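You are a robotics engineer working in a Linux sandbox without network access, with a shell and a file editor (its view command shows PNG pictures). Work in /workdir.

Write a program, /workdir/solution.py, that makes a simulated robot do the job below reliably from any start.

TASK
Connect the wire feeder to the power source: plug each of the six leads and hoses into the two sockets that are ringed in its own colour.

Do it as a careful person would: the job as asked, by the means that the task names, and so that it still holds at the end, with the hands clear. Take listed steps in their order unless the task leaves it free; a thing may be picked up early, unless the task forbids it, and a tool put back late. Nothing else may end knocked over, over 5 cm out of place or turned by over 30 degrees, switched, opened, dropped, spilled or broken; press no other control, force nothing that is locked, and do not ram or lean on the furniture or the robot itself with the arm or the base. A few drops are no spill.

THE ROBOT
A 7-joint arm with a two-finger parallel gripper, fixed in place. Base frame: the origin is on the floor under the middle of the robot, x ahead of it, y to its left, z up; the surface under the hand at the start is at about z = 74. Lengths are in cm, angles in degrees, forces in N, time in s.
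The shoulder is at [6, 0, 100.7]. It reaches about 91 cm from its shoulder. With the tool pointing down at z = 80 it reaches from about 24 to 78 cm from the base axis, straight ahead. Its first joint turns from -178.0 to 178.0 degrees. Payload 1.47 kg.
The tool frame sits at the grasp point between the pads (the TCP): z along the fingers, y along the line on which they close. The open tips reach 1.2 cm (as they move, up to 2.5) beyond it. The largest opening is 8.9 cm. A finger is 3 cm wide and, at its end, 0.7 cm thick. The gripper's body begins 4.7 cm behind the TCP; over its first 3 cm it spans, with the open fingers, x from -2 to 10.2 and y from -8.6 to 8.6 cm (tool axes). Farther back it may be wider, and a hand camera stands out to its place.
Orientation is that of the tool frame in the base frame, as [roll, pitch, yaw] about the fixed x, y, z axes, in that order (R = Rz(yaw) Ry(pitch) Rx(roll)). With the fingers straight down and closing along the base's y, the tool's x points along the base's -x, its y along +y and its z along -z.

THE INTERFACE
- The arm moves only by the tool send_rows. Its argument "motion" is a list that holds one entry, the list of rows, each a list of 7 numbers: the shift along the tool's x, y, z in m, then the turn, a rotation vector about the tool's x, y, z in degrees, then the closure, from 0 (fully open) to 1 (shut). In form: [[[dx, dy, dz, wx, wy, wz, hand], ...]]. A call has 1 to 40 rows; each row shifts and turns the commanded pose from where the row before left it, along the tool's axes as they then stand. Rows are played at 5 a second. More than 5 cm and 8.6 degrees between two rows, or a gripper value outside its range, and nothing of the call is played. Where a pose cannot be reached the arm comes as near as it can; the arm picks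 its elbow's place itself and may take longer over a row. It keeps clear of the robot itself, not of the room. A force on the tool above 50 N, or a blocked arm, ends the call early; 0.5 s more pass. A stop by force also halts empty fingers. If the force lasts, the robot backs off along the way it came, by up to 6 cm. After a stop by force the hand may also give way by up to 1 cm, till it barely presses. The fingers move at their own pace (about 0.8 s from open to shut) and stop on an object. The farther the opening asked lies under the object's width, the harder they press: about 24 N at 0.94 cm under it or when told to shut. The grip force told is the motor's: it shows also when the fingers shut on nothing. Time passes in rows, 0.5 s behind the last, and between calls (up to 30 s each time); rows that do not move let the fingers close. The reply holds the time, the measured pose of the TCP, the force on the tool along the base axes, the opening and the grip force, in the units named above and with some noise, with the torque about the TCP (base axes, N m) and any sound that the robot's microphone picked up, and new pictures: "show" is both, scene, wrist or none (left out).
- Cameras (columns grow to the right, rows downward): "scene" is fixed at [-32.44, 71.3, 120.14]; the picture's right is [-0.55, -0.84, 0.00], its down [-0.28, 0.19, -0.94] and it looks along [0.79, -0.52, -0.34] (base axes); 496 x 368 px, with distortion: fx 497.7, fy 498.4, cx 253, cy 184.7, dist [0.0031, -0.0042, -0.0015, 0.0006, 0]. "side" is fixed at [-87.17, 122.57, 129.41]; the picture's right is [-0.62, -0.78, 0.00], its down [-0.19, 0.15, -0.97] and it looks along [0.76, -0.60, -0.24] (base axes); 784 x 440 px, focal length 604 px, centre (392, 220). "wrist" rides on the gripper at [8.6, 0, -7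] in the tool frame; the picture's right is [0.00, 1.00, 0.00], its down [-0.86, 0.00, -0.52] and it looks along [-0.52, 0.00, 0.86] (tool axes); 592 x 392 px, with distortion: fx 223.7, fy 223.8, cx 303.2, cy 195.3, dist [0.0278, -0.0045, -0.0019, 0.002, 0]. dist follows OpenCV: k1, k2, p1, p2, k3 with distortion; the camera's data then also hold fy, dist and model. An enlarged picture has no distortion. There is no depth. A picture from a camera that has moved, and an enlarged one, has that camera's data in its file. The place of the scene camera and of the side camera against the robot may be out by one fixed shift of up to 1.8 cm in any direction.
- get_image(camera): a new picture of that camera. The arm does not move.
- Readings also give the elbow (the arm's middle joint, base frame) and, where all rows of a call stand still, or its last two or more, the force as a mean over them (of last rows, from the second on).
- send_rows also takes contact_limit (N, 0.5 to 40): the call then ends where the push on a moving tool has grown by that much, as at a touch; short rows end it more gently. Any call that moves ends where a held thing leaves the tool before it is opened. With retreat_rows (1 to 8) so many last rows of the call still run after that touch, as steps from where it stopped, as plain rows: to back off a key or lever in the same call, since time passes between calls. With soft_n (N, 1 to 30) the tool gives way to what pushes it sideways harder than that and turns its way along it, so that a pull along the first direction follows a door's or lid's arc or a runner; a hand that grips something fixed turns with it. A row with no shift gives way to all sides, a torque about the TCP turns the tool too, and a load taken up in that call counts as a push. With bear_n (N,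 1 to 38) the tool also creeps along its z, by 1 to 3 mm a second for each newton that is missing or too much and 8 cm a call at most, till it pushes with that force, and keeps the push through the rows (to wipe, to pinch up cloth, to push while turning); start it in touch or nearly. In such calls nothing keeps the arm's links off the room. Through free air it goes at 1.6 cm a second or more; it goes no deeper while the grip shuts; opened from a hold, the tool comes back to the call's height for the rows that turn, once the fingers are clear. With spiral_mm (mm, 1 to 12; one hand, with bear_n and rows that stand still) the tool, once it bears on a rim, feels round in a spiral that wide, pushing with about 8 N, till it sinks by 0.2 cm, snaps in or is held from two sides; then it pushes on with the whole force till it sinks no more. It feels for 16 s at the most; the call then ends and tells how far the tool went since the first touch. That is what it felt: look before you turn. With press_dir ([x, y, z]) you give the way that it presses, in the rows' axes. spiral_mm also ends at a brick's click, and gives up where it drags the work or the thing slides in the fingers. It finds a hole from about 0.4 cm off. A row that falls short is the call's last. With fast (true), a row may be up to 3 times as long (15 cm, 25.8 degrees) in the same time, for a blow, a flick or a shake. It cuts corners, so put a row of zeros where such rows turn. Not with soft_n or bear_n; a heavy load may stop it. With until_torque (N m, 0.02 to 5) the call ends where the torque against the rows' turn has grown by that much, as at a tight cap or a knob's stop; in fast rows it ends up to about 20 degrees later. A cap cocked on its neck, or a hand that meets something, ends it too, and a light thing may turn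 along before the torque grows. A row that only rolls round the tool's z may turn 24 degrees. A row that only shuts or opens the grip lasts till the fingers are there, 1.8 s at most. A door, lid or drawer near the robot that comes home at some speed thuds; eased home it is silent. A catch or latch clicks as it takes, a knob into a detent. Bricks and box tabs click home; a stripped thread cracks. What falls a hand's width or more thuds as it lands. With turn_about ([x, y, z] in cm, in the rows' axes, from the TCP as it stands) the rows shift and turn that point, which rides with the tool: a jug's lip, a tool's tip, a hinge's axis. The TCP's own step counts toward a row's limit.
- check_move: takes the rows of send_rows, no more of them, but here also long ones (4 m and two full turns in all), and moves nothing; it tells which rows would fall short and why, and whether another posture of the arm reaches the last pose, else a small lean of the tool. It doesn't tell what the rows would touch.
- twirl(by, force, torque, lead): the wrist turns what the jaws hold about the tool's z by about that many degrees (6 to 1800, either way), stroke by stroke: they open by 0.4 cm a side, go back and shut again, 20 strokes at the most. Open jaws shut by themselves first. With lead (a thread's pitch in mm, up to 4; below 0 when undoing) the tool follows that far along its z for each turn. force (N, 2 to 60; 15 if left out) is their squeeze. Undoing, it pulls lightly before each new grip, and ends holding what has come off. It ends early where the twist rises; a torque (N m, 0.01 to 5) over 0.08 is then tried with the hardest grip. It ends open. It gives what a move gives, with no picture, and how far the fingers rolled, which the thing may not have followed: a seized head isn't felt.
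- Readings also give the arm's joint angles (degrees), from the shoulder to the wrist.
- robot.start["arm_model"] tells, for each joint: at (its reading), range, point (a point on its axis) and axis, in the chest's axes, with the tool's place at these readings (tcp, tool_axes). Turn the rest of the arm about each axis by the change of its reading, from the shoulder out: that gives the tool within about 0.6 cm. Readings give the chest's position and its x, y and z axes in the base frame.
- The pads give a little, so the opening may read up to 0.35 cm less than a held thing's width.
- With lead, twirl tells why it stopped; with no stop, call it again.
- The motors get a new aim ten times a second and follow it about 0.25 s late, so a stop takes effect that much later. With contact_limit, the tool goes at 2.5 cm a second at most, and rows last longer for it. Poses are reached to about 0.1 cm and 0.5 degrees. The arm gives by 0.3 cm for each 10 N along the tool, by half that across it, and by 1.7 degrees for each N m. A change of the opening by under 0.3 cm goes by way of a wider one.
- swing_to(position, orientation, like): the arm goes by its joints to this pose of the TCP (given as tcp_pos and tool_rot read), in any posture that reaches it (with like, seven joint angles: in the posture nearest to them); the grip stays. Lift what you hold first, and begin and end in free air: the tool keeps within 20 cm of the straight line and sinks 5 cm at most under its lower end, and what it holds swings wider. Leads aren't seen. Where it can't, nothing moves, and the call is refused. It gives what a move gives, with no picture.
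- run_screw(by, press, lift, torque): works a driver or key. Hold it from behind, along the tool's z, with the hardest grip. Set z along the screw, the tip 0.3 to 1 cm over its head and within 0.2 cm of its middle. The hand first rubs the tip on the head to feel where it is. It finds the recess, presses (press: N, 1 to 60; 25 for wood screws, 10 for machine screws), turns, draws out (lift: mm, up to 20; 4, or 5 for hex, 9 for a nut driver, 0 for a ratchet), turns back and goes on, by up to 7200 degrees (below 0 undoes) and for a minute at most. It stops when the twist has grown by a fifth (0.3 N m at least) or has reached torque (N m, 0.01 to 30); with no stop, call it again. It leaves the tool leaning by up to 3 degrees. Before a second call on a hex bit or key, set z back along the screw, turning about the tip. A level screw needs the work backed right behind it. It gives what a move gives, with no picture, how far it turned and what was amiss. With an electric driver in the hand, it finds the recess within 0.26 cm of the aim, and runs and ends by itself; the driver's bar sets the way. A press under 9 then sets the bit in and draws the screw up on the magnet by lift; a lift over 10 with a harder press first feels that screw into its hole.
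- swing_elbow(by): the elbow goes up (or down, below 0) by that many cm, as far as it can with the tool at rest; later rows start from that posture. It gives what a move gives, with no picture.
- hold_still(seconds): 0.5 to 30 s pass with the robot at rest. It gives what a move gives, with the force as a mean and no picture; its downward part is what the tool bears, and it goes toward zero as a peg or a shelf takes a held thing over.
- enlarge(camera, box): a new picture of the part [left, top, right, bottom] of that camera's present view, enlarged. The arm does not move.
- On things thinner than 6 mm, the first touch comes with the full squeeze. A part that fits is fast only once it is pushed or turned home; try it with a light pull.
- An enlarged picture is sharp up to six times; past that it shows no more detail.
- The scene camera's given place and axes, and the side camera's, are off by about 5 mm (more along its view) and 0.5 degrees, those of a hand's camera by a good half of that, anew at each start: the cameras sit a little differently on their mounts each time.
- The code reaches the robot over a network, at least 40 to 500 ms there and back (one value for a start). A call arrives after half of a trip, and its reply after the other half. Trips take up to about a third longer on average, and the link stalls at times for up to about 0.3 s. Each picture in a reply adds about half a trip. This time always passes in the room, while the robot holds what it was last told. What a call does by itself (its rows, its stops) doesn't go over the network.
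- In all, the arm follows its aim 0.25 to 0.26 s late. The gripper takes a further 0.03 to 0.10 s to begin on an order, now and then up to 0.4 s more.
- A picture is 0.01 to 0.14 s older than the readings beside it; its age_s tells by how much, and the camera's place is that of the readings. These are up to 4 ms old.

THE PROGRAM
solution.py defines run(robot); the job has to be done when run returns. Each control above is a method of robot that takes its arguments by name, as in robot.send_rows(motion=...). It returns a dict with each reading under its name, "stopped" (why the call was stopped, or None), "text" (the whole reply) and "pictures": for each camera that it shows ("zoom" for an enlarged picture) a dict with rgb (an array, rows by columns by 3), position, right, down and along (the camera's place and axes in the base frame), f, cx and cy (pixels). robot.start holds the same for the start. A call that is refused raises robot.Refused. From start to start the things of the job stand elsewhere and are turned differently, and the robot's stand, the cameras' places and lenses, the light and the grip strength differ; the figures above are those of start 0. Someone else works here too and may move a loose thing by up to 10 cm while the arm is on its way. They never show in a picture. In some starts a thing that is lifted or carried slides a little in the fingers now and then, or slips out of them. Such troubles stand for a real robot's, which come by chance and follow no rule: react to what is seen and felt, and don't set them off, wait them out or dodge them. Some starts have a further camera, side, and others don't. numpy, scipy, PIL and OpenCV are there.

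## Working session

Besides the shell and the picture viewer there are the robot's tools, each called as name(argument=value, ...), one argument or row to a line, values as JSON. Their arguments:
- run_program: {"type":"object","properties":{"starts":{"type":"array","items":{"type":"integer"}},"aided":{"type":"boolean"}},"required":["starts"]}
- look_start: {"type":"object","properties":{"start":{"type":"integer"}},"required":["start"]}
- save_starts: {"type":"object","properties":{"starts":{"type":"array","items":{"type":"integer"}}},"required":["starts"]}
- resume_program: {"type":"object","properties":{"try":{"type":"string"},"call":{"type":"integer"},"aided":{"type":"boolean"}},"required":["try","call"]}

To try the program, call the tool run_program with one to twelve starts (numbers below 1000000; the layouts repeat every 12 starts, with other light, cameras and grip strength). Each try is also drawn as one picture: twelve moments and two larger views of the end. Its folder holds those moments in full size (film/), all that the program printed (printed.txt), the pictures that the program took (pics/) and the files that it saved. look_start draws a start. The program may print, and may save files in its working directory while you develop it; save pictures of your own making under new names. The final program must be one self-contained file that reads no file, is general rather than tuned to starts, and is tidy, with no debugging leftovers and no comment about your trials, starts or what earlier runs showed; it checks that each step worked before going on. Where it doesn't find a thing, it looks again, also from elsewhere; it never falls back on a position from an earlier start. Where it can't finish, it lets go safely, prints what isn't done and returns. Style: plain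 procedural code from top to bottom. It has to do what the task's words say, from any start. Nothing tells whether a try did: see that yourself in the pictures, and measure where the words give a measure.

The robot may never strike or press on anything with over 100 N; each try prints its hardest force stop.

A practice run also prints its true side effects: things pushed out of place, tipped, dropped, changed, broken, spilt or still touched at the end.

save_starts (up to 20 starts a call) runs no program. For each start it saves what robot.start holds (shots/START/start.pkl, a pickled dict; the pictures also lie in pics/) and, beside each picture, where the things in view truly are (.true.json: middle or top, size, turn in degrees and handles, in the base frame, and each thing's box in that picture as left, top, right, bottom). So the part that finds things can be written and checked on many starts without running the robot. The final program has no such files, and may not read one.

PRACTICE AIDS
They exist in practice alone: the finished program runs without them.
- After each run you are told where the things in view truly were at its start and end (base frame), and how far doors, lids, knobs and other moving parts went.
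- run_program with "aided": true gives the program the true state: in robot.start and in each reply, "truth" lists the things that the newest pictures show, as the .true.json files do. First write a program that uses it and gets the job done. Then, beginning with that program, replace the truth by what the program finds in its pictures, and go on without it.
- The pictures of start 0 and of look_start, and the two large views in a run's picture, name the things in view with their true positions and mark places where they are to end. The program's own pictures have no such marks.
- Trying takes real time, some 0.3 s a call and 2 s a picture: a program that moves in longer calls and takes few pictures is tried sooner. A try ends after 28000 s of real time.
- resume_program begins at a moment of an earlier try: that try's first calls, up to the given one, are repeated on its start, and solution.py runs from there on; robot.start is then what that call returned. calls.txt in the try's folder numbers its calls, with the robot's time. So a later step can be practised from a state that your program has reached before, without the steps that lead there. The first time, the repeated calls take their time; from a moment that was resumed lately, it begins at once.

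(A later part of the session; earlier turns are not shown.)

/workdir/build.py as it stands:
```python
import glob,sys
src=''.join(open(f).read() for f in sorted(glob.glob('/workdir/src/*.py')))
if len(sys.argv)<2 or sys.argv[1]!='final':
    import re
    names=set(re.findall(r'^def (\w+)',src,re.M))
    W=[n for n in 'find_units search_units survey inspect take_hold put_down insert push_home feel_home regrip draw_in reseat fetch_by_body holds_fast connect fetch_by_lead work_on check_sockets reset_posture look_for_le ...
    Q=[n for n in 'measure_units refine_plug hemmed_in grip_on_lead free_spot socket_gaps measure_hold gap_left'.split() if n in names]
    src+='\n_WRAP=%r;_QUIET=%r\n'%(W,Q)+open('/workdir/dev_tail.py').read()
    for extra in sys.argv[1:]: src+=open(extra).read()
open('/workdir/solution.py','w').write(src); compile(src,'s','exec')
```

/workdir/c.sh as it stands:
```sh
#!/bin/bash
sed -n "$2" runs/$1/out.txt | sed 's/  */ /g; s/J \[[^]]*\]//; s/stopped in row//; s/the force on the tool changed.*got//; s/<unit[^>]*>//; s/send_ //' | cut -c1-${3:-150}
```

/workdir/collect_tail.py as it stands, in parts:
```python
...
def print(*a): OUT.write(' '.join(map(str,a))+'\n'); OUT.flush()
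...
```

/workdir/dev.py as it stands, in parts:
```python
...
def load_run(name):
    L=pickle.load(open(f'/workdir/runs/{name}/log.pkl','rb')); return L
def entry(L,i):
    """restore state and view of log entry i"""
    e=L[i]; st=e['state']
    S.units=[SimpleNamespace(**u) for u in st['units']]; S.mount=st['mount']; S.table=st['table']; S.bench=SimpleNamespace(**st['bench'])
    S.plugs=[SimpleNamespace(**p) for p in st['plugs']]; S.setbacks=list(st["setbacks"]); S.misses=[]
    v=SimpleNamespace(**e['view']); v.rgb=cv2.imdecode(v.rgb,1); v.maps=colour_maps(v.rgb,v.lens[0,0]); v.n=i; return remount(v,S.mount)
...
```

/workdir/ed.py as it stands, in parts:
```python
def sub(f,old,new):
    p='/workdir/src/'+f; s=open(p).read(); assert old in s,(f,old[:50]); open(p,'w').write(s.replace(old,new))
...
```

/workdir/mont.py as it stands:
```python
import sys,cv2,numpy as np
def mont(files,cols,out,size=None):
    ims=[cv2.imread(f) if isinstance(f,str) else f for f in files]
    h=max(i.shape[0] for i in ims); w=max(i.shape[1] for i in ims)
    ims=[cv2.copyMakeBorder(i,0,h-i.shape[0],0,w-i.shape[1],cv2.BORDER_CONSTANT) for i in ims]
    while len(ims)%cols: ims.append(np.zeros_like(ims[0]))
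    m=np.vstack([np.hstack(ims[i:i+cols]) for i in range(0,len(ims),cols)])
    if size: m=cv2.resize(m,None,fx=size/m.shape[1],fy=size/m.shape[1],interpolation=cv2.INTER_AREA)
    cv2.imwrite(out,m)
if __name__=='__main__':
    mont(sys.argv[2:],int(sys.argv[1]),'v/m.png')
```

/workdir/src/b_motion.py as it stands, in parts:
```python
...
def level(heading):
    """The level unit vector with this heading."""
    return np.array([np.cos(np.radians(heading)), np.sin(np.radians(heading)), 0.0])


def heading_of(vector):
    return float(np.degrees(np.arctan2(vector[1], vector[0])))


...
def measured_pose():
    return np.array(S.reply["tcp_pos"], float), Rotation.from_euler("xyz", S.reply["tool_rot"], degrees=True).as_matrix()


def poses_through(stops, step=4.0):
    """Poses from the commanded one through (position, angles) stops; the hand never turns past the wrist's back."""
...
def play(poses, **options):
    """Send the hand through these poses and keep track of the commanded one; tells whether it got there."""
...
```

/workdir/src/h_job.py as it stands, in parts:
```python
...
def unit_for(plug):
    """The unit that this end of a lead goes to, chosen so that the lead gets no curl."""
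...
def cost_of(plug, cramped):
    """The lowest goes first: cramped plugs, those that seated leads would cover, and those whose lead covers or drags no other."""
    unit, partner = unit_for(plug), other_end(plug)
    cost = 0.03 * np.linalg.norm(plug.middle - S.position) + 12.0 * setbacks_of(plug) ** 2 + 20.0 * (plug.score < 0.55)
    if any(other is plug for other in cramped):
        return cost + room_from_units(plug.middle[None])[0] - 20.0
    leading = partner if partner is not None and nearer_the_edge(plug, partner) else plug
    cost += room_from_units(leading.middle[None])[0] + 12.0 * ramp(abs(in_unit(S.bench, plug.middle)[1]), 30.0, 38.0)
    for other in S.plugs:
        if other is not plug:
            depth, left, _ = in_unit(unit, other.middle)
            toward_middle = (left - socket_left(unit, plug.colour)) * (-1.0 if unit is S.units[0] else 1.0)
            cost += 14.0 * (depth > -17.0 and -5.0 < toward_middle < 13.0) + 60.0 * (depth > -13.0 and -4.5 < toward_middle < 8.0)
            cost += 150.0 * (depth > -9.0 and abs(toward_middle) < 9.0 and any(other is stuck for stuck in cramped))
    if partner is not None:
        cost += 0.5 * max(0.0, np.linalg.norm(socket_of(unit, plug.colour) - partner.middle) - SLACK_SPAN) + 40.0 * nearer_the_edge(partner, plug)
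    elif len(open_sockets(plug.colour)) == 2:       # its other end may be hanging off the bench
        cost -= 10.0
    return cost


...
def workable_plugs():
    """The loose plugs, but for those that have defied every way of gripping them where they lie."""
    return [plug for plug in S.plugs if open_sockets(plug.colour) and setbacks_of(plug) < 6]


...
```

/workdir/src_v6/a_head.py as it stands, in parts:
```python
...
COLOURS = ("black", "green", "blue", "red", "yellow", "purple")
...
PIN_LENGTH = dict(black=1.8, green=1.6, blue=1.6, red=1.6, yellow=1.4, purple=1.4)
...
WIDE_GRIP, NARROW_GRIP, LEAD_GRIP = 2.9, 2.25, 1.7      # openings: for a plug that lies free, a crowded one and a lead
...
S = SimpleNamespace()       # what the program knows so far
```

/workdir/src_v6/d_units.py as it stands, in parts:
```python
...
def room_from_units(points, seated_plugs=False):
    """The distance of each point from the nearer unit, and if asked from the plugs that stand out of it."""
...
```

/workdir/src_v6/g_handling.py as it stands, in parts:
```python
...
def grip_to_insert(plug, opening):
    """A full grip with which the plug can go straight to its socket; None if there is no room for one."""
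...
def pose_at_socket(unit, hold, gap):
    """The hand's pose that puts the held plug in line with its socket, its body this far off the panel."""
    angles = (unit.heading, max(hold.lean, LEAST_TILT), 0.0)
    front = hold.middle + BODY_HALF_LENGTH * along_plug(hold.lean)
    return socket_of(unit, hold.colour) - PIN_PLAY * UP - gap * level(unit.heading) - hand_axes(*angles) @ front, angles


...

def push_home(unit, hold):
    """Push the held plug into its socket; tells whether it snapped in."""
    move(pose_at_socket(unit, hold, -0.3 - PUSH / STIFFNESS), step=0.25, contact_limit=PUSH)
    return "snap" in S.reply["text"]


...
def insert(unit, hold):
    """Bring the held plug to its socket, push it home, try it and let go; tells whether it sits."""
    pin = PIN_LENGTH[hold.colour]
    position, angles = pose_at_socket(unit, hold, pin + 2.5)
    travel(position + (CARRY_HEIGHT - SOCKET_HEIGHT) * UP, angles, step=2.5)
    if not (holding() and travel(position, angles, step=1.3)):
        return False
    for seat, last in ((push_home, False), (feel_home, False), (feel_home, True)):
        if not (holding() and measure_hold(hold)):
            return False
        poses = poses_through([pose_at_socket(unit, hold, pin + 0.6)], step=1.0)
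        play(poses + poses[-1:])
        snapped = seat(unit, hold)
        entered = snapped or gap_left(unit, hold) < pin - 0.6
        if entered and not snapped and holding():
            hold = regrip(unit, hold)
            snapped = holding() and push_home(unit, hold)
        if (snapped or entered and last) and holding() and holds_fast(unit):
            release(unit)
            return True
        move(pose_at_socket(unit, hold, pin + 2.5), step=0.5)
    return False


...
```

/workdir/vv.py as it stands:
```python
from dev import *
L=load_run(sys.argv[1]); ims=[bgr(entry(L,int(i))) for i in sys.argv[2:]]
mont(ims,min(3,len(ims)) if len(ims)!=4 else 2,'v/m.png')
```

View /workdir/v/m.png

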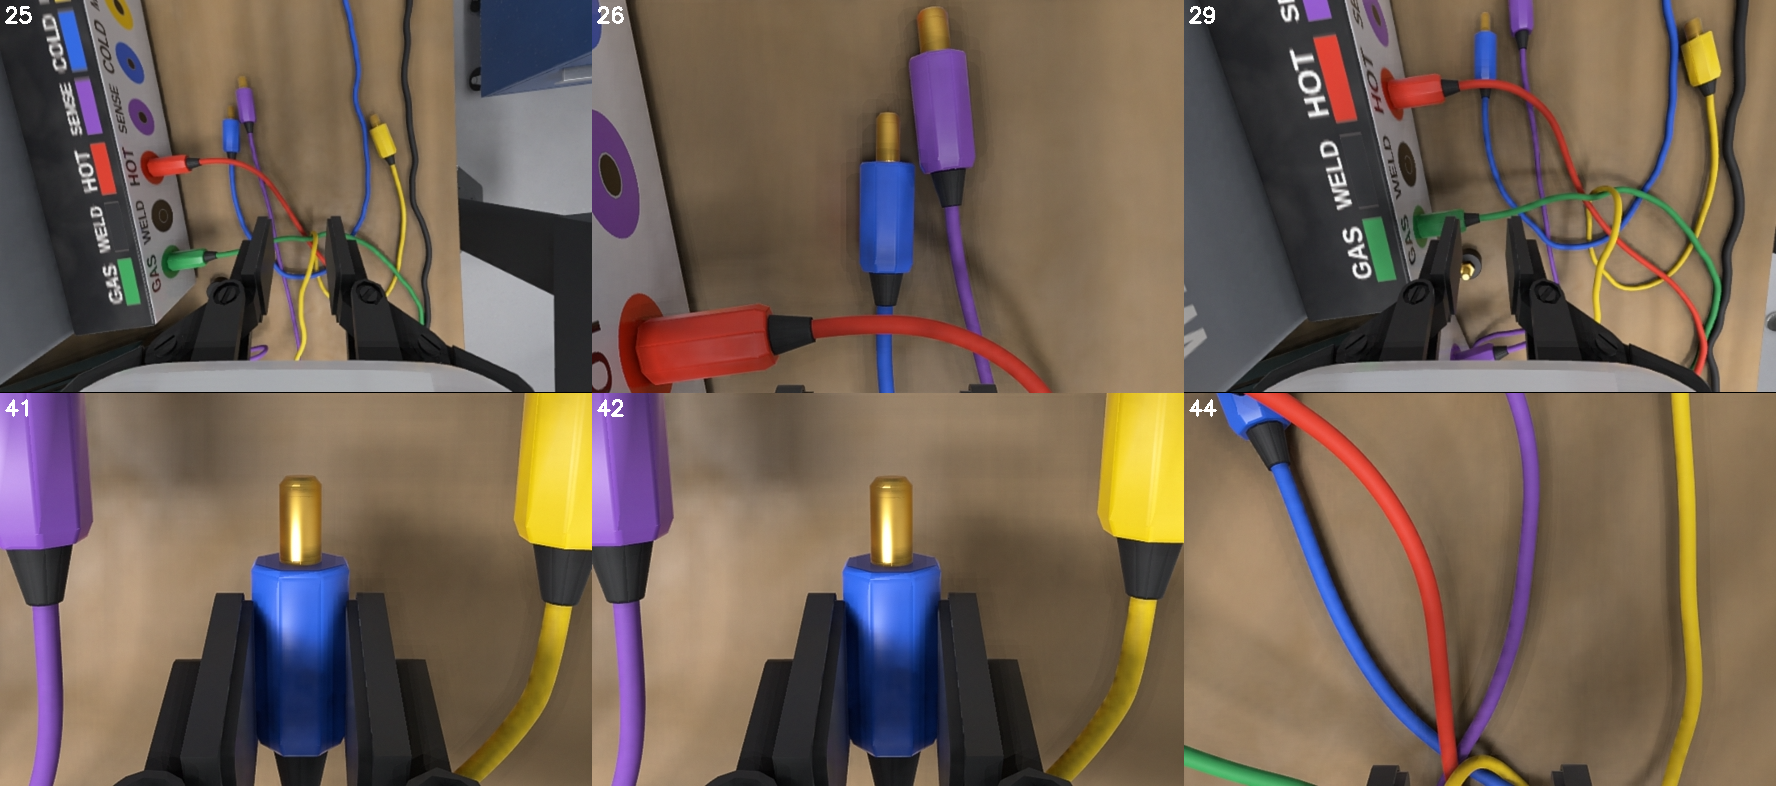

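```bash
cd /workdir && ./c.sh 025_start177 '205,226p' 190; echo; ./c.sh 025_start176 '259,312p' 170; python3 vv.py 025_start176 26 27 28
```

```text
 .c97 t328 15 contact [62.89,2.02,80.76] [13.0,20.0,0.0] F [0.7,-1.5,-1.0] w 1.81  STOP  14:  heard: snap
 < push_home True
 > holds_fast 
 .c98 t329 3 [62.87,2.0,80.72] [14.0,20.0,0.0] F [5.9,1.6,-3.8] w 1.81  
 .c99 t330 1 [62.87,2.0,80.73] [14.0,20.0,0.0] F [-1.4,2.1,2.1] w 1.81  
 < holds_fast True
 .c100 t331 1 [62.94,1.97,80.64] [13.0,20.0,-0.0] F [-0.2,0.6,-0.5] w 2.91  
 .c101 t334 4 contact [61.93,1.48,85.93] [13.0,20.0,-0.0] F [-0.3,-0.2,0.9] w 2.91  
 < insert True
 < connect plugged in
> work_on <red [61.09,-37.78,74.88] h-120 p0 s0.90>
 > inspect <red [61.09,-37.78,74.88] h-120 p0 s0.90>
 .c102 t339 19 [58.6,-25.95,91.75] [-120.0,25.0,-0.0] F [-0.9,-0.2,-0.4] w 2.91  
 .c103 t340 1 show [58.6,-25.93,91.76] [-120.0,25.0,-0.0] F [-0.4,-0.5,-0.5] w 2.91  
 VIEW 22 call 103
 plugs pur[59,-32]0.98 red[61,-38]0.96 blu[61,-29]0.94 yel[43,-26]0.91 bla[39,-52]1.00 bla[40,15]0.98 gre[45,29]0.91 blu[47,-51]0.84
 .c104 t344 4 [63.5,-33.39,85.57] [-120.0,20.0,-0.0] F [-0.6,-0.6,0.8] w 2.91  
 VIEW 23 call 105
 = refine_plug <red [60.91,-38.01,74.88] h-125 p0 s0.65>
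 < inspect (<red [60.91,-38.01,74.88] h-125 p0 s1.00> view22)
 > connect <red [60.91,-38.01,74.88] h-125 p0 s1.00> view22
 = hemmed_in False

> work_on <green [48.55,-32.14,74.89] h-96 p0 s0.91>
 > inspect <green [48.55,-32.14,74.89] h-96 p0 s0.91>
 .c125 t348 15 [57.48,-24.4,91.96] [-96.0,25.0,0.0] F [0.2,-0.3,-0.8] w 2.92  
 .c126 t349 1 show [57.49,-24.37,91.95] [-96.0,25.0,0.0] F [0.5,1.0,0.2] w 2.92  
 VIEW 25 call 126
 plugs yel[57,-44]1.00 pur[51,-40]0.95 gre[49,-32]0.95 bla[47,-51]1.00 bla[43,16]0.93 red[55,36]0.89 gre[51,34]0.85
 .c127 t352 4 [49.24,-26.53,85.3] [-96.0,20.0,-0.0] F [-0.2,-0.3,0.2] w 2.92  
 VIEW 26 call 128
 = refine_plug <green [48.57,-32.08,74.89] h-92 p0 s0.72>
 < inspect (<green [48.57,-32.08,74.89] h-92 p0 s1.00> view25)
 > connect <green [48.57,-32.08,74.89] h-92 p0 s1.00> view25
 = hemmed_in False
 > take_hold <position=[48.6,-31.08,76.91] angles=(-91.73 20.00 0.00) opening=2.25 depth=0.80> (1.60 2.05)
 .c129 t354 3 [48.56,-31.01,79.89] [-92.0,20.0,-0.0] F [0.0,0.7,-0.1] w 2.19  
 .c130 t357 8 contact [48.6,-31.07,77.49] [-92.0,20.0,-0.0] F [-0.3,-0.2,0.4] w 2.23  STOP  8: 
 .c131 t358 1 [48.59,-31.06,77.5] [-92.0,20.0,-0.0] F [-0.1,0.8,0.8] w 1.80  
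 < take_hold True
 .c132 t362 6 contact [48.43,-30.91,86.05] [-92.0,20.0,-0.0] F [0.7,-0.2,-0.7] w 1.80  
 > insert  <colour=green middle=[0.07,-0.0,2.8] lean=19.90>
 .c133 t374 12 contact [65.65,-9.6,86.52] [-8.0,20.0,0.0] F [0.2,-0.3,0.2] w 1.80  
 .c134 t377 5 contact [65.61,-9.76,81.41] [-8.0,20.0,0.0] F [-0.6,-0.6,0.1] w 1.80  
 VIEW 27 call 135
 = measure_hold True
 hold <colour=green middle=[0.07,0.0,2.75] lean=19.87>
 .c136 t380 3 [67.61,-9.96,81.29] [-9.0,20.0,-0.0] F [0.0,0.1,-0.1] w 1.80  
 > push_home  <colour=green middle=[0.07,0.0,2.75] lean=19.87>
 .c137 t384 16 contact [70.38,-10.43,80.99] [-8.0,18.0,0.0] F [-22.7,3.5,4.0] w 1.80  
 < push_home False
 = gap_left -0.58
 > regrip  <colour=green middle=[0.07,0.0,2.75] lean=19.87>
 = gap_left -0.58
 .c138 t386 1 [70.39,-10.4,80.95] [-8.0,18.0,0.0] F [-1.5,0.0,0.0] w 2.99  
 .c139 t387 3 [70.29,-10.45,81.03] [-8.0,21.0,0.0] F [-3.7,0.9,-1.5] w 3.04  
 .c140 t388 1 [70.3,-10.45,81.1] [-8.0,21.0,-0.0] F [-5.3,0.3,-0.8] w 1.80  
 < regrip <colour=green middle=[-0.63,-0.0,2.19] lean=21.30>
 > push_home  <colour=green middle=[-0.63,-0.0,2.19] lean=21.30>
 .c141 t390 11 contact [70.29,-10.46,81.09] [-8.0,21.0,0.0] F [-3.8,0.9,2.3] w 1.80  STOP  5: 
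 < push_home False
 .c142 t393 8 [66.54,-9.7,80.9] [-8.0,22.0,0.0] F [-0.9,-1.0,0.5] w 1.80  
 VIEW 28 call 143
 = measure_hold False
 hold <colour=green middle=[-0.91,0.0,2.32] lean=21.76>
 < insert False
 .c144 t397 4 contact [66.53,-9.83,86.02] [-8.0,22.0,0.0] F [0.3,0.6,0.4] w 1.80  
 = free_spot [55.07,-35.08,74.0]
 > put_down [55.07,-35.08,74.0] -91.73 19.87
 .c145 t409 13 contact [54.95,-34.98,86.08] [-92.0,20.0,0.0] F [-0.4,-0.2,-0.1] w 1.80  
 .c146 t413 5 contact [55.07,-34.94,79.35] [-92.0,20.0,0.0] F [0.4,0.0,-0.3] w 1.80  
 .c147 t415 7 contact [54.97,-35.09,77.36] [-92.0,20.0,0.0] F [0.0,-0.2,0.5] w 1.80  STOP  7: 
 .c148 t416 1 [54.97,-35.1,77.35] [-92.0,20.0,0.0] F [0.7,-0.1,0.9] w 2.93  
 .c149 t420 6 contact [55.06,-35.01,86.0] [-92.0,20.0,0.0] F [0.6,-0.3,0.1] w 2.93  
 < connect put back
> work_on <green [55.07,-35.08,74.89] h-92 p0 s1.00>
 > inspect <green [55.07,-35.08,74.89] h-92 p0 s1.00>
```

View /workdir/v/m.png

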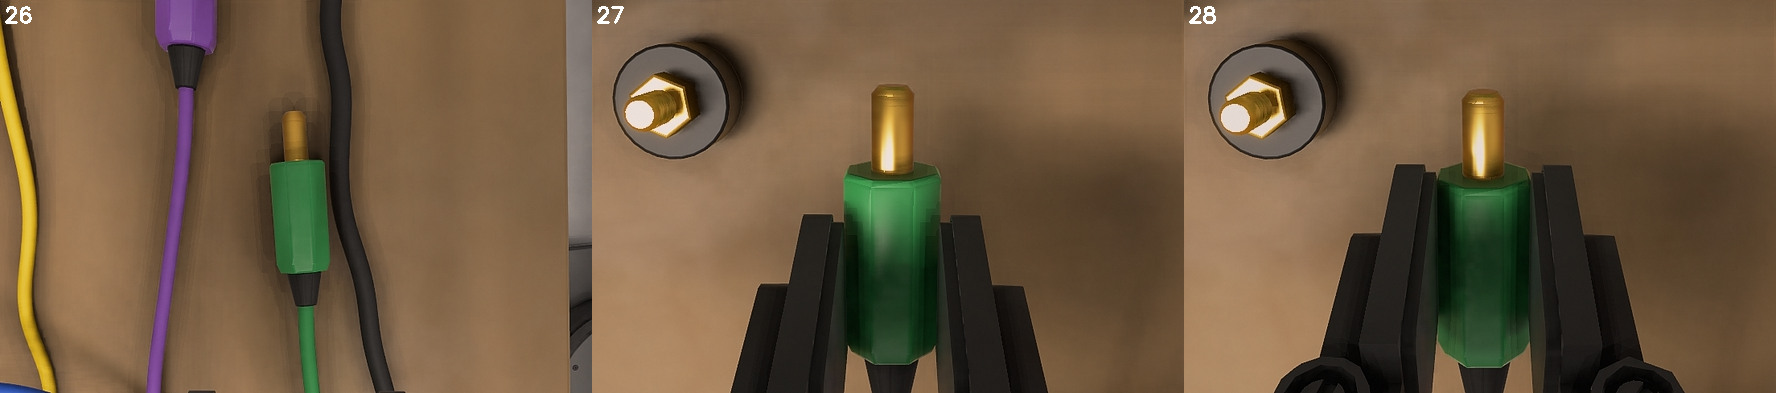

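```bash
cd /workdir && cat dev.py; cat > t27.py <<'E'
from dev import *
L=load_run(sys.argv[1])
for i in sys.argv[2:]:
    v=entry(L,int(i))
    plugs=P.workable_plugs()
    cramped=[p for p in plugs if P.room_from_units(p.middle[None])[0]<9.0 and P.grip_to_insert(p,P.WIDE_GRIP) is None]
    for p in plugs:
        u=P.unit_for(p)
        print(i,p.colour,np.round(p.middle[:2]),round(P.heading_of(p.axis)),'cr' if any(p is c for c in cramped) else '  ','narrowNone' if P.grip_to_insert(p,P.NARROW_GRIP) is None else '', 'unit',S.units.index(u) if 0 else (0 if u is S.units[0] else 1),round(float(P.cost_of(p,cramped)),1))
E
```

```text
import os,glob,json,pickle,sys,time,numpy as np,cv2
import geo
from mont import mont
def source(parts=None):
    return ''.join(open(f).read() for f in sorted(glob.glob('/workdir/%s/*.py'%os.environ.get('SRC','src'))) if parts is None or f.split('/')[-1][0] in parts)
G={}
exec(compile(source(),'src','exec'),G); globals().update({k:v for k,v in G.items() if not k.startswith('__')})
S.mount=np.zeros(6); S.table=74.0; S.gains=np.ones(3,np.float32)
def start_view(i):
    s=pickle.load(open(f'/workdir/shots/{i}/start.pkl','rb')); S.reply=s
    return as_view(s['pictures']['wrist'],measured_pose())
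def load_log(path):
    L=pickle.load(open(path,'rb'))
    for e in L:
        v=SimpleNamespace(**e['view']); v.maps=colour_maps(v.rgb,v.lens[0,0]); e['view']=remount(v,S.mount)
    return L
def setup_from(L,idx):
    rows=sum([find_rows(L[i]['view']) for i in idx],[])
    S.units=best_rows(rows); V=[L[i]['view'] for i in idx]; ok=measure_units(V)
    for u in S.units:
        fits=np.sum([ring_colours(v,u) for v in V],axis=0); u.colours=[COLOURS[j] for j in optimize.linear_sum_assignment(-fits)[1]]; u.filled=set()
    S.table=S.units[0].middle[2]-SOCKET_HEIGHT
    for e in L: remount(e['view'],S.mount)
    return ok
def show_maps(v):
    col=dict(black=(60,60,60),green=(0,200,0),blue=(255,80,0),red=(0,0,255),yellow=(0,255,255),purple=(255,0,200),brass=(0,110,220),wood=(150,170,180))
    out=np.full(v.rgb.shape,255.)
    for k in ('wood','brass')+COLOURS: a=v.maps[k][...,None]; out=out*(1-a)+a*np.array(col[k])
    return out.astype(np.uint8)
def draw_plug(im,v,p,k=1,col=(255,0,255)):
    a,b=project(v,np.array([p.middle-1.8*p.axis,p.middle+(1.8+PIN_LENGTH[p.colour])*p.axis]))
    f=lambda q: tuple(np.int32(np.round((q+.5)*k-.5)).tolist())
    cv2.line(im,f(a),f(b),col,1); cv2.circle(im,f(b),2,col,-1); cv2.putText(im,'%s%.2f'%(p.colour[:3],getattr(p,'score',0)),f(b+[4,0]),0,0.4,(255,255,255),1)
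def load_run(name):
    L=pickle.load(open(f'/workdir/runs/{name}/log.pkl','rb')); return L
def entry(L,i):
    """restore state and view of log entry i"""
    e=L[i]; st=e['state']
    S.units=[SimpleNamespace(**u) for u in st['units']]; S.mount=st['mount']; S.table=st['table']; S.bench=SimpleNamespace(**st['bench'])
    S.plugs=[SimpleNamespace(**p) for p in st['plugs']]; S.setbacks=list(st["setbacks"]); S.misses=[]
    v=SimpleNamespace(**e['view']); v.rgb=cv2.imdecode(v.rgb,1); v.maps=colour_maps(v.rgb,v.lens[0,0]); v.n=i; return remount(v,S.mount)
def tagged(name,what):
    """view numbers followed by a line with what"""
    out=[];n=None
    for l in open(f'/workdir/runs/{name}/out.txt'):
        if 'VIEW' in l: n=int(l.split()[1])
        if what in l: out.append((n,l.strip()))
    return out
def bgr(v,text=None):
    im=v.rgb[:,:,::-1].copy(); cv2.putText(im,str(v.n)+' '+(text or ''),(4,22),0,0.7,(255,255,255),2); return im
```

```bash
cd /workdir && sed -i 's/P\.//g' t27.py && sed -i 's/    v=entry(L,int(i))/    v=entry(L,int(i)); S.position=L[int(i)]["state"]["position"]/' t27.py && python3 t27.py 025_start177 22
```

```text
22 black [ 39. -52.] -84     unit 1 35.6
22 purple [ 58. -32.] -84     unit 1 234.9
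22 red [ 61. -38.] -120 cr  unit 1 -12.1
22 blue [ 47. -51.] -84     unit 1 392.2
22 black [40. 15.] 84     unit 0 75.4
22 blue [ 61. -29.] -108     unit 0 53.5
22 yellow [ 44. -25.] -72     unit 1 276.5
22 green [45. 29.] 96     unit 0 29.3
```

```bash
cd /workdir && python3 - <<'E'
from ed import *
sub('h_job.py','''    if any(other is plug for other in cramped):
        return''','''    if any(other is plug for other in cramped) and grip_to_insert(plug, NARROW_GRIP) is None:
        return''')
E
python3 t27.py 025_start177 22; ./c.sh 025_start177 '661,830p' 150 | grep -v "plugs \|VIEW\|show" | head -120
```

```text
22 black [ 39. -52.] -84     unit 1 35.6
22 purple [ 58. -32.] -84     unit 1 234.9
22 red [ 61. -38.] -120 cr  unit 1 81.9
22 blue [ 47. -51.] -84     unit 1 392.2
22 black [40. 15.] 84     unit 0 75.4
22 blue [ 61. -29.] -108     unit 0 53.5
22 yellow [ 44. -25.] -72     unit 1 276.5
22 green [45. 29.] 96     unit 0 29.3
> work_on <blue [58.5,-16.9,74.88] h12 p0 s1.00>
 > inspect <blue [58.5,-16.9,74.88] h12 p0 s1.00>
 .c312 t965 10 [47.99,-10.87,91.82] [12.0,26.0,0.0] F [0.2,0.6,-0.2] w 2.92  
 .c314 t969 4 [52.64,-18.27,85.18] [12.0,20.0,0.0] F [0.0,0.0,0.7] w 2.92  
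 = refine_plug <blue [58.3,-17.11,74.88] h8 p0 s0.63>
 < inspect (<blue [58.3,-17.11,74.88] h8 p0 s1.00> view74)
 > connect <blue [58.3,-17.11,74.88] h8 p0 s1.00> view74
 = hemmed_in False
 > take_hold <position=[57.31,-17.25,76.9] angles=(8.43 20.00 0.00) opening=2.25 depth=0.80> (1.60 2.05)
 .c316 t972 3 [57.63,-17.09,79.92] [8.0,20.0,-0.0] F [-0.5,0.4,0.4] w 2.21  
 .c317 t974 8 contact [57.39,-17.4,76.89] [8.0,20.0,0.0] F [-0.3,0.8,1.4] w 2.21  
 .c318 t975 1 [57.39,-17.37,76.9] [8.0,20.0,0.0] F [0.4,0.3,0.5] w 1.83  
 < take_hold True
 .c319 t980 6 contact [57.3,-17.48,84.65] [8.0,20.0,-0.0] F [-0.6,-1.0,-6.1] w 1.78  STOP  6: 
 > insert  <colour=blue middle=[0.19,-0.0,2.22] lean=20.00>
 .c320 t991 13 contact [56.88,8.0,86.0] [12.0,21.0,-0.0] F [0.8,-4.8,-0.7] w 1.78  STOP  12: 
 .c321 t994 6 contact [56.61,10.25,80.9] [13.0,20.0,-0.0] F [-0.5,-9.2,2.1] w 1.78  
 = measure_hold True
 hold <colour=blue middle=[0.1,-0.0,2.44] lean=19.64>
 .c323 t998 3 [58.27,10.71,81.21] [13.0,20.0,0.0] F [-3.8,-9.9,1.8] w 1.78  
 > push_home  <colour=blue middle=[0.1,-0.0,2.44] lean=19.64>
 .c324 t1001 15 contact [59.3,10.75,81.09] [13.0,18.0,0.0] F [-2.4,-5.1,1.1] w 1.78  STOP  11: 
 < push_home False
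 = gap_left 1.48
 .c325 t1003 6 [56.82,10.85,81.08] [13.0,20.0,-0.0] F [-0.1,-5.0,0.2] w 1.78  
 = measure_hold True
 hold <colour=blue middle=[-0.1,0.0,2.48] lean=18.93>
 .c327 t1006 4 [58.72,11.17,80.94] [13.0,19.0,0.0] F [-1.9,-6.5,1.6] w 1.78  
 > feel_home  <colour=blue middle=[-0.1,0.0,2.48] lean=18.93>
 .c328 t1008 6 contact [59.24,10.86,81.34] [13.0,19.0,-0.0] F [-2.4,-4.6,0.9] w 1.78  STOP  5: 
 .c329 t1025 5 bear_n,spiral_,press_d [59.31,10.87,81.53] [13.0,18.0,-1.0] F [-4.6,-6.4,-1.4] w 1.78  
 = gap_left 1.65
 < feel_home False
 = gap_left 1.65
 .c330 t1027 6 [57.18,11.0,81.31] [13.0,20.0,-0.0] F [0.5,-5.5,1.2] w 1.78  
 = measure_hold True
 hold <colour=blue middle=[-0.02,0.0,2.25] lean=12.86>
 .c332 t1031 4 [59.07,11.3,81.21] [13.0,14.0,-0.0] F [-2.2,-7.7,0.9] w 1.78  
 > feel_home  <colour=blue middle=[-0.02,0.0,2.25] lean=12.86>
 .c333 t1032 6 contact [59.43,11.03,81.43] [12.0,14.0,-1.0] F [-2.7,-4.3,-0.4] w 1.78  STOP  5: 
 .c334 t1050 5 bear_n,spiral_,press_d [59.39,11.34,81.75] [12.0,13.0,-1.0] F [-6.6,-7.8,-1.3] w 1.78  
 = gap_left 1.69
 < feel_home False
 = gap_left 1.69
 .c335 t1052 6 [57.4,11.25,81.12] [13.0,14.0,0.0] F [1.2,-5.8,1.7] w 1.78  
 < insert False
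 .c336 t1054 4 contact [57.32,11.04,86.19] [13.0,14.0,0.0] F [0.9,-8.6,-2.4] w 1.78  
 = free_spot [50.3,-23.11,73.99]
 > put_down [50.3,-23.11,73.99] 8.43 12.86
 .c337 t1064 15 contact [53.54,-8.2,85.53] [11.0,14.0,1.0] F [1.3,5.1,-0.2] w 1.78  STOP  9: 
 .c338 t1069 22 contact [53.67,-8.16,78.14] [11.0,13.0,1.0] F [1.4,3.5,1.7] w 1.78  STOP  21: 
 .c339 t1070 1 [53.67,-8.21,78.16] [11.0,14.0,1.0] F [-0.5,-0.5,0.3] w 2.90  
 .c340 t1074 5 contact [53.49,-8.41,85.97] [11.0,13.0,0.0] F [0.5,0.3,-1.3] w 2.90  
 < connect put back
> work_on <blue [50.3,-23.11,74.88] h8 p0 s1.00>
 > inspect <blue [50.3,-23.11,74.88] h8 p0 s1.00>
 .c341 t1079 6 contact [47.25,-11.73,88.33] [9.0,19.0,0.0] F [3.1,6.1,-2.8] w 2.96  STOP  3: 
 .c342 t1084 4 contact [52.68,-2.28,86.21] [10.0,-1.0,-0.0] F [-0.6,-0.8,-0.5] w 2.91  
 .c343 t1086 1 [52.66,-2.32,86.19] [10.0,-1.0,-0.0] F [-0.3,0.1,0.3] w 5.02  
 .c344 t1092 5 contact [52.57,-2.07,100.21] [10.0,-0.0,-0.0] F [-0.2,-0.4,-1.9] w 5.02  
 .c345 t1102 7 contact [40.21,-16.33,92.04] [9.0,25.0,0.0] F [0.1,0.4,-0.6] w 2.88  heard: thud
 plugs
 .c347 t1109 4 contact [44.4,-24.15,85.13] [8.0,20.0,-0.0] F [0.5,0.2,1.1] w 2.88  
 > reset_posture
 .c348 t1118 6 contact [34.94,-17.77,104.21] [8.0,20.0,0.0] F [0.6,-0.5,0.1] w 2.88  
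 .c349 t1120 swing positio,orienta,like [34.83,-18.02,103.96] [-32.0,-0.0,0.0] F [-0.2,-0.5,0.8] w 2.88  
 < reset_posture True
 .c350 t1130 9 contact [44.65,-23.91,85.46] [8.0,20.0,0.0] F [-0.2,-0.1,0.4] w 2.88  
> survey -16.00
 .c352 t1147 14 contact [47.36,12.36,97.24] [96.0,31.0,-0.0] F [1.0,0.1,-0.3] w 2.88  
 .c354 t1159 8 contact [50.24,-13.06,97.38] [96.0,31.0,-0.0] F [-0.3,0.6,-0.9] w 2.88  
 .c356 t1167 30 contact [50.05,-8.94,97.37] [-83.0,31.0,0.0] F [-0.2,0.2,-0.1] w 2.88  
 .c358 t1179 8 contact [52.59,-33.75,97.31] [-84.0,31.0,0.0] F [-0.3,-0.6,0.4] w 2.88  
 plugs
 plugs
 plugs
 plugs
< survey (view81 view82 view83 view84)
> draw_in blue (view81 view82 view83 view84)
 .c360 t1196 22 contact [50.07,-6.83,86.53] [40.0,20.0,0.0] F [0.4,0.0,0.2] w 2.88  
 = grip_on_lead <position=[57.87,-6.13,76.53] angles=(40.00 0.00 0.00) opening=1.70 depth=0.80>
 > take_hold <position=[57.87,-6.13,76.53] angles=(40.00 0.00 0.00) opening=1.70 depth=0.80> (0.15 1.30)
 .c362 t1203 4 contact [57.67,-6.35,79.39] [40.0,-0.0,0.0] F [-0.4,-0.9,0.7] w 1.66  
 .c363 t1206 8 contact [57.92,-6.09,77.18] [40.0,-0.0,-0.0] F [-0.8,0.7,3.9] w 1.66  STOP  8: 
 .c364 t1207 1 [57.86,-6.11,77.13] [40.0,-0.0,-0.0] F [0.2,-0.4,2.7] w 0.46  
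 < take_hold True
 .c365 t1210 4 contact [57.76,-6.09,81.13] [40.0,-0.0,0.0] F [0.3,0.2,-0.1] w 0.46  
 > put_down [55.65,-16.06,73.99] 40.00 0.00
 .c366 t1215 6 contact [55.68,-16.19,80.93] [40.0,-0.0,0.0] F [0.8,0.0,0.1] w 0.46  
 .c367 t1217 3 contact [55.76,-16.01,78.72] [40.0,-0.0,0.0] F [0.3,1.3,0.0] w 0.46  
 .c368 t1219 6 contact [55.73,-16.0,77.03] [40.0,-0.0,0.0] F [0.0,0.2,1.4] w 0.46  STOP  6: 
 .c369 t1220 1 [55.62,-16.03,76.97] [40.0,-0.0,0.0] F [-0.1,0.7,0.0] w 2.87  
 .c370 t1224 6 contact [55.41,-15.92,85.75] [40.0,-0.0,0.0] F [0.4,0.5,0.4] w 2.87  
> survey -20.00
 .c371 t1238 12 contact [43.62,11.79,97.2] [97.0,31.0,0.0] F [0.8,0.0,0.5] w 2.87  
 .c373 t1251 8 contact [45.95,-13.25,97.4] [97.0,31.0,0.0] F [0.3,0.5,-0.1] w 2.87  
 .c375 t1259 30 contact [45.93,-9.59,97.53] [-84.0,31.0,0.0] F [-0.2,0.6,-0.1] w 2.87  
 .c377 t1271 8 contact [48.59,-34.59,97.29] [-84.0,31.0,0.0] F [-0.3,-0.2,-0.1] w 2.87  
 > reset_posture
 .c378 t1281 6 contact [32.57,-21.32,104.12] [-84.0,31.0,0.0] F [0.3,0.1,-0.1] w 2.87  
 .c379 t1283 swing positio,orienta,like [32.38,-21.38,103.92] [-39.0,0.0,-0.0] F [1.0,-0.3,-1.0] w 2.87  
 < reset_posture True
 .c380 t1293 11 contact [48.64,-34.66,97.37] [-84.0,31.0,-0.0] F [-0.3,-0.2,0.1] w 2.87  
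 plugs
< survey (view86 view87 view88 view89)
> work_on <blue [61.03,-10.16,74.88] h0 p0 s0.60>
 > inspect <blue [61.03,-10.16,74.88] h0 p0 s0.60>
 .c382 t1306 13 contact [52.21,-18.1,91.85] [0.0,25.0,-0.0] F [-0.1,-0.3,0.6] w 2.87  
 .c384 t1313 4 contact [54.92,-9.98,85.11] [-0.0,20.0,-0.0] F [0.8,-0.4,0.3] w 2.87  
 = refine_plug <blue [60.47,-10.31,74.88] h3 p0 s0.43>
 < inspect (<blue [60.47,-10.31,74.88] h3 p0 s0.73> view90)
 > connect <blue [60.47,-10.31,74.88] h3 p0 s0.73> view90
 = hemmed_in False
 > take_hold <position=[59.47,-10.37,76.9] angles=(3.45 20.00 0.00) opening=2.25 depth=0.80> (1.60 2.05)
 .c386 t1318 3 contact [59.58,-10.03,79.88] [3.0,20.0,-0.0] F [-1.0,0.4,-0.1] w 2.26  
 .c387 t1320 8 contact [59.38,-10.44,76.97] [3.0,20.0,0.0] F [0.8,-0.3,-0.5] w 2.26  
 .c388 t1322 1 [59.38,-10.44,76.99] [3.0,20.0,0.0] F [0.4,-0.4,-0.2] w 1.91  
 < take_hold True
 .c389 t1326 6 contact [59.34,-10.6,86.09] [3.0,20.0,0.0] F [-1.1,0.5,-2.0] w 1.91  
 > insert  <colour=blue middle=[0.31,-0.0,2.35] lean=19.80>
```

```bash
cd /workdir && cat > t28.py <<'E'
from dev import *
import re
rows=[]
for d in sorted(glob.glob('runs/02[25]_*')):
    name=d.split('/')[1]
    try: L=load_run(name)
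    except Exception: continue
    lines=open(d+'/out.txt').read().split('\n'); vn=None
    for i,l in enumerate(lines):
        if l.strip().startswith('VIEW'): vn=int(l.split()[1])
        if '> push_home' in l and lines[i-1].strip().startswith('.c') and lines[i-2].strip().startswith('hold'):
            m=re.search(r'<unit \[([^\]]*)\]',l); um=np.array(eval(m.group(1)))
            st=L[vn]['state']; units=[SimpleNamespace(**u) for u in st['units']]
            u=min(units,key=lambda u:np.linalg.norm(u.middle-um))
            m=re.search(r'colour=(\w+) middle=\[([^\]]*)\] lean=([-\d.]+)',l)
            hold=SimpleNamespace(colour=m.group(1),middle=np.array(eval(m.group(2))),lean=float(m.group(3)))
            p,a=pose_at_socket(u,hold,PIN_LENGTH[hold.colour]+0.6)
            br=re.findall(r'\[([^\]]*)\]',lines[i-1]); pos=np.array(eval(br[0])); F=np.array(eval(br[2]))
            br=re.findall(r'\[([^\]]*)\]',lines[i+1]); pos2=np.array(eval(br[0]))
            e=pos-p; e2=pos2-p
            ok='True' in lines[i+2]
            rows.append((name,hold.colour,e@level(u.heading+90),e[2],F@level(u.heading+90),F[2],ok,e2@level(u.heading+90),e2[2]))
A=np.array([r[2:] for r in rows],float)
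print(len(A),A[:,4].mean()); print('ok  ',A[A[:,4]==1].mean(0).round(3),A[A[:,4]==1].std(0).round(3))
for r in rows:
    if not r[6]: print(r[0],r[1],np.round(r[2:],2))
for c in COLOURS:
    B=A[[r[1]==c for r in rows]]; print(c,len(B),B[:,4].mean().round(2),B[B[:,4]==1][:,5:].mean(0).round(3),B[B[:,4]==1][:,5:].std(0).round(3))
E
python3 t28.py
```

```text
267 0.9550561797752809
ok   [-0.004 -0.015  0.042 -0.252  1.    -0.012 -0.053] [0.059 0.063 0.581 0.514 0.    0.028 0.092]
022_start100 purple [ 0.02 -0.05  0.01 -0.4   0.   -0.01 -0.01]
022_start107 blue [-0.01  0.02 -0.62  0.7   0.    0.11 -0.12]
022_start109 blue [ 0.08 -0.08  0.    0.    0.   -0.   -0.17]
022_start121 green [ 0.12 -0.04  0.91 -0.6   0.    0.   -0.18]
022_start97 yellow [-0.01 -0.01  0.57  0.1   0.    0.15 -0.65]
025_start168 red [-0.05 -0.02  0.68 -0.8   0.   -0.06 -0.42]
025_start171 yellow [ 0.03 -0.06 -0.01 -0.1   0.    0.01  0.09]
025_start175 yellow [ 0.07 -0.15 -0.39  0.4   0.    0.13 -0.21]
025_start176 green [ 0.05  0.02  0.1  -0.1   0.   -0.01 -0.28]
025_start177 blue [-0.   -0.05 -0.56 -0.9   0.   -0.03  0.03]
025_start177 blue [-0.51  0.24 -8.77  1.8   0.   -0.71  0.12]
025_start178 black [-0.03  0.02  1.    0.1   0.   -0.12 -0.73]
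black 44 0.98 [-0.009 -0.123] [0.03  0.048]
green 46 0.96 [-0.004 -0.03 ] [0.024 0.082]
blue 45 0.91 [-0.012 -0.049] [0.028 0.096]
red 44 0.98 [-0.009 -0.077] [0.027 0.079]
yellow 44 0.93 [-0.016 -0.041] [0.028 0.099]
purple 44 0.98 [-0.02  -0.001] [0.026 0.086]
```

```bash
cd /workdir && python3 - <<'E'
from ed import *
sub('g_handling.py','''        poses = poses_through([pose_at_socket(unit, hold, pin + 0.6)], step=1.0)
        play(poses + poses[-1:])
''','''        line_up(unit, hold)
''')
sub('g_handling.py','''def push_home(unit, hold):''','''def line_up(unit, hold):
    """Bring the pin just in front of its socket, making up for how far the pull of the lead bends the arm."""
    position, angles = pose_at_socket(unit, hold, PIN_LENGTH[hold.colour] + 0.6)
    for _ in range(3):
        poses = poses_through([(position, angles)], step=1.0)
        play(poses + poses[-1:])
        if np.linalg.norm(measured_pose()[0] - position) < 0.22:
            break
        S.position = measured_pose()[0]


def push_home(unit, hold):''')
E
python3 build.py
```

```text
(no output)
```

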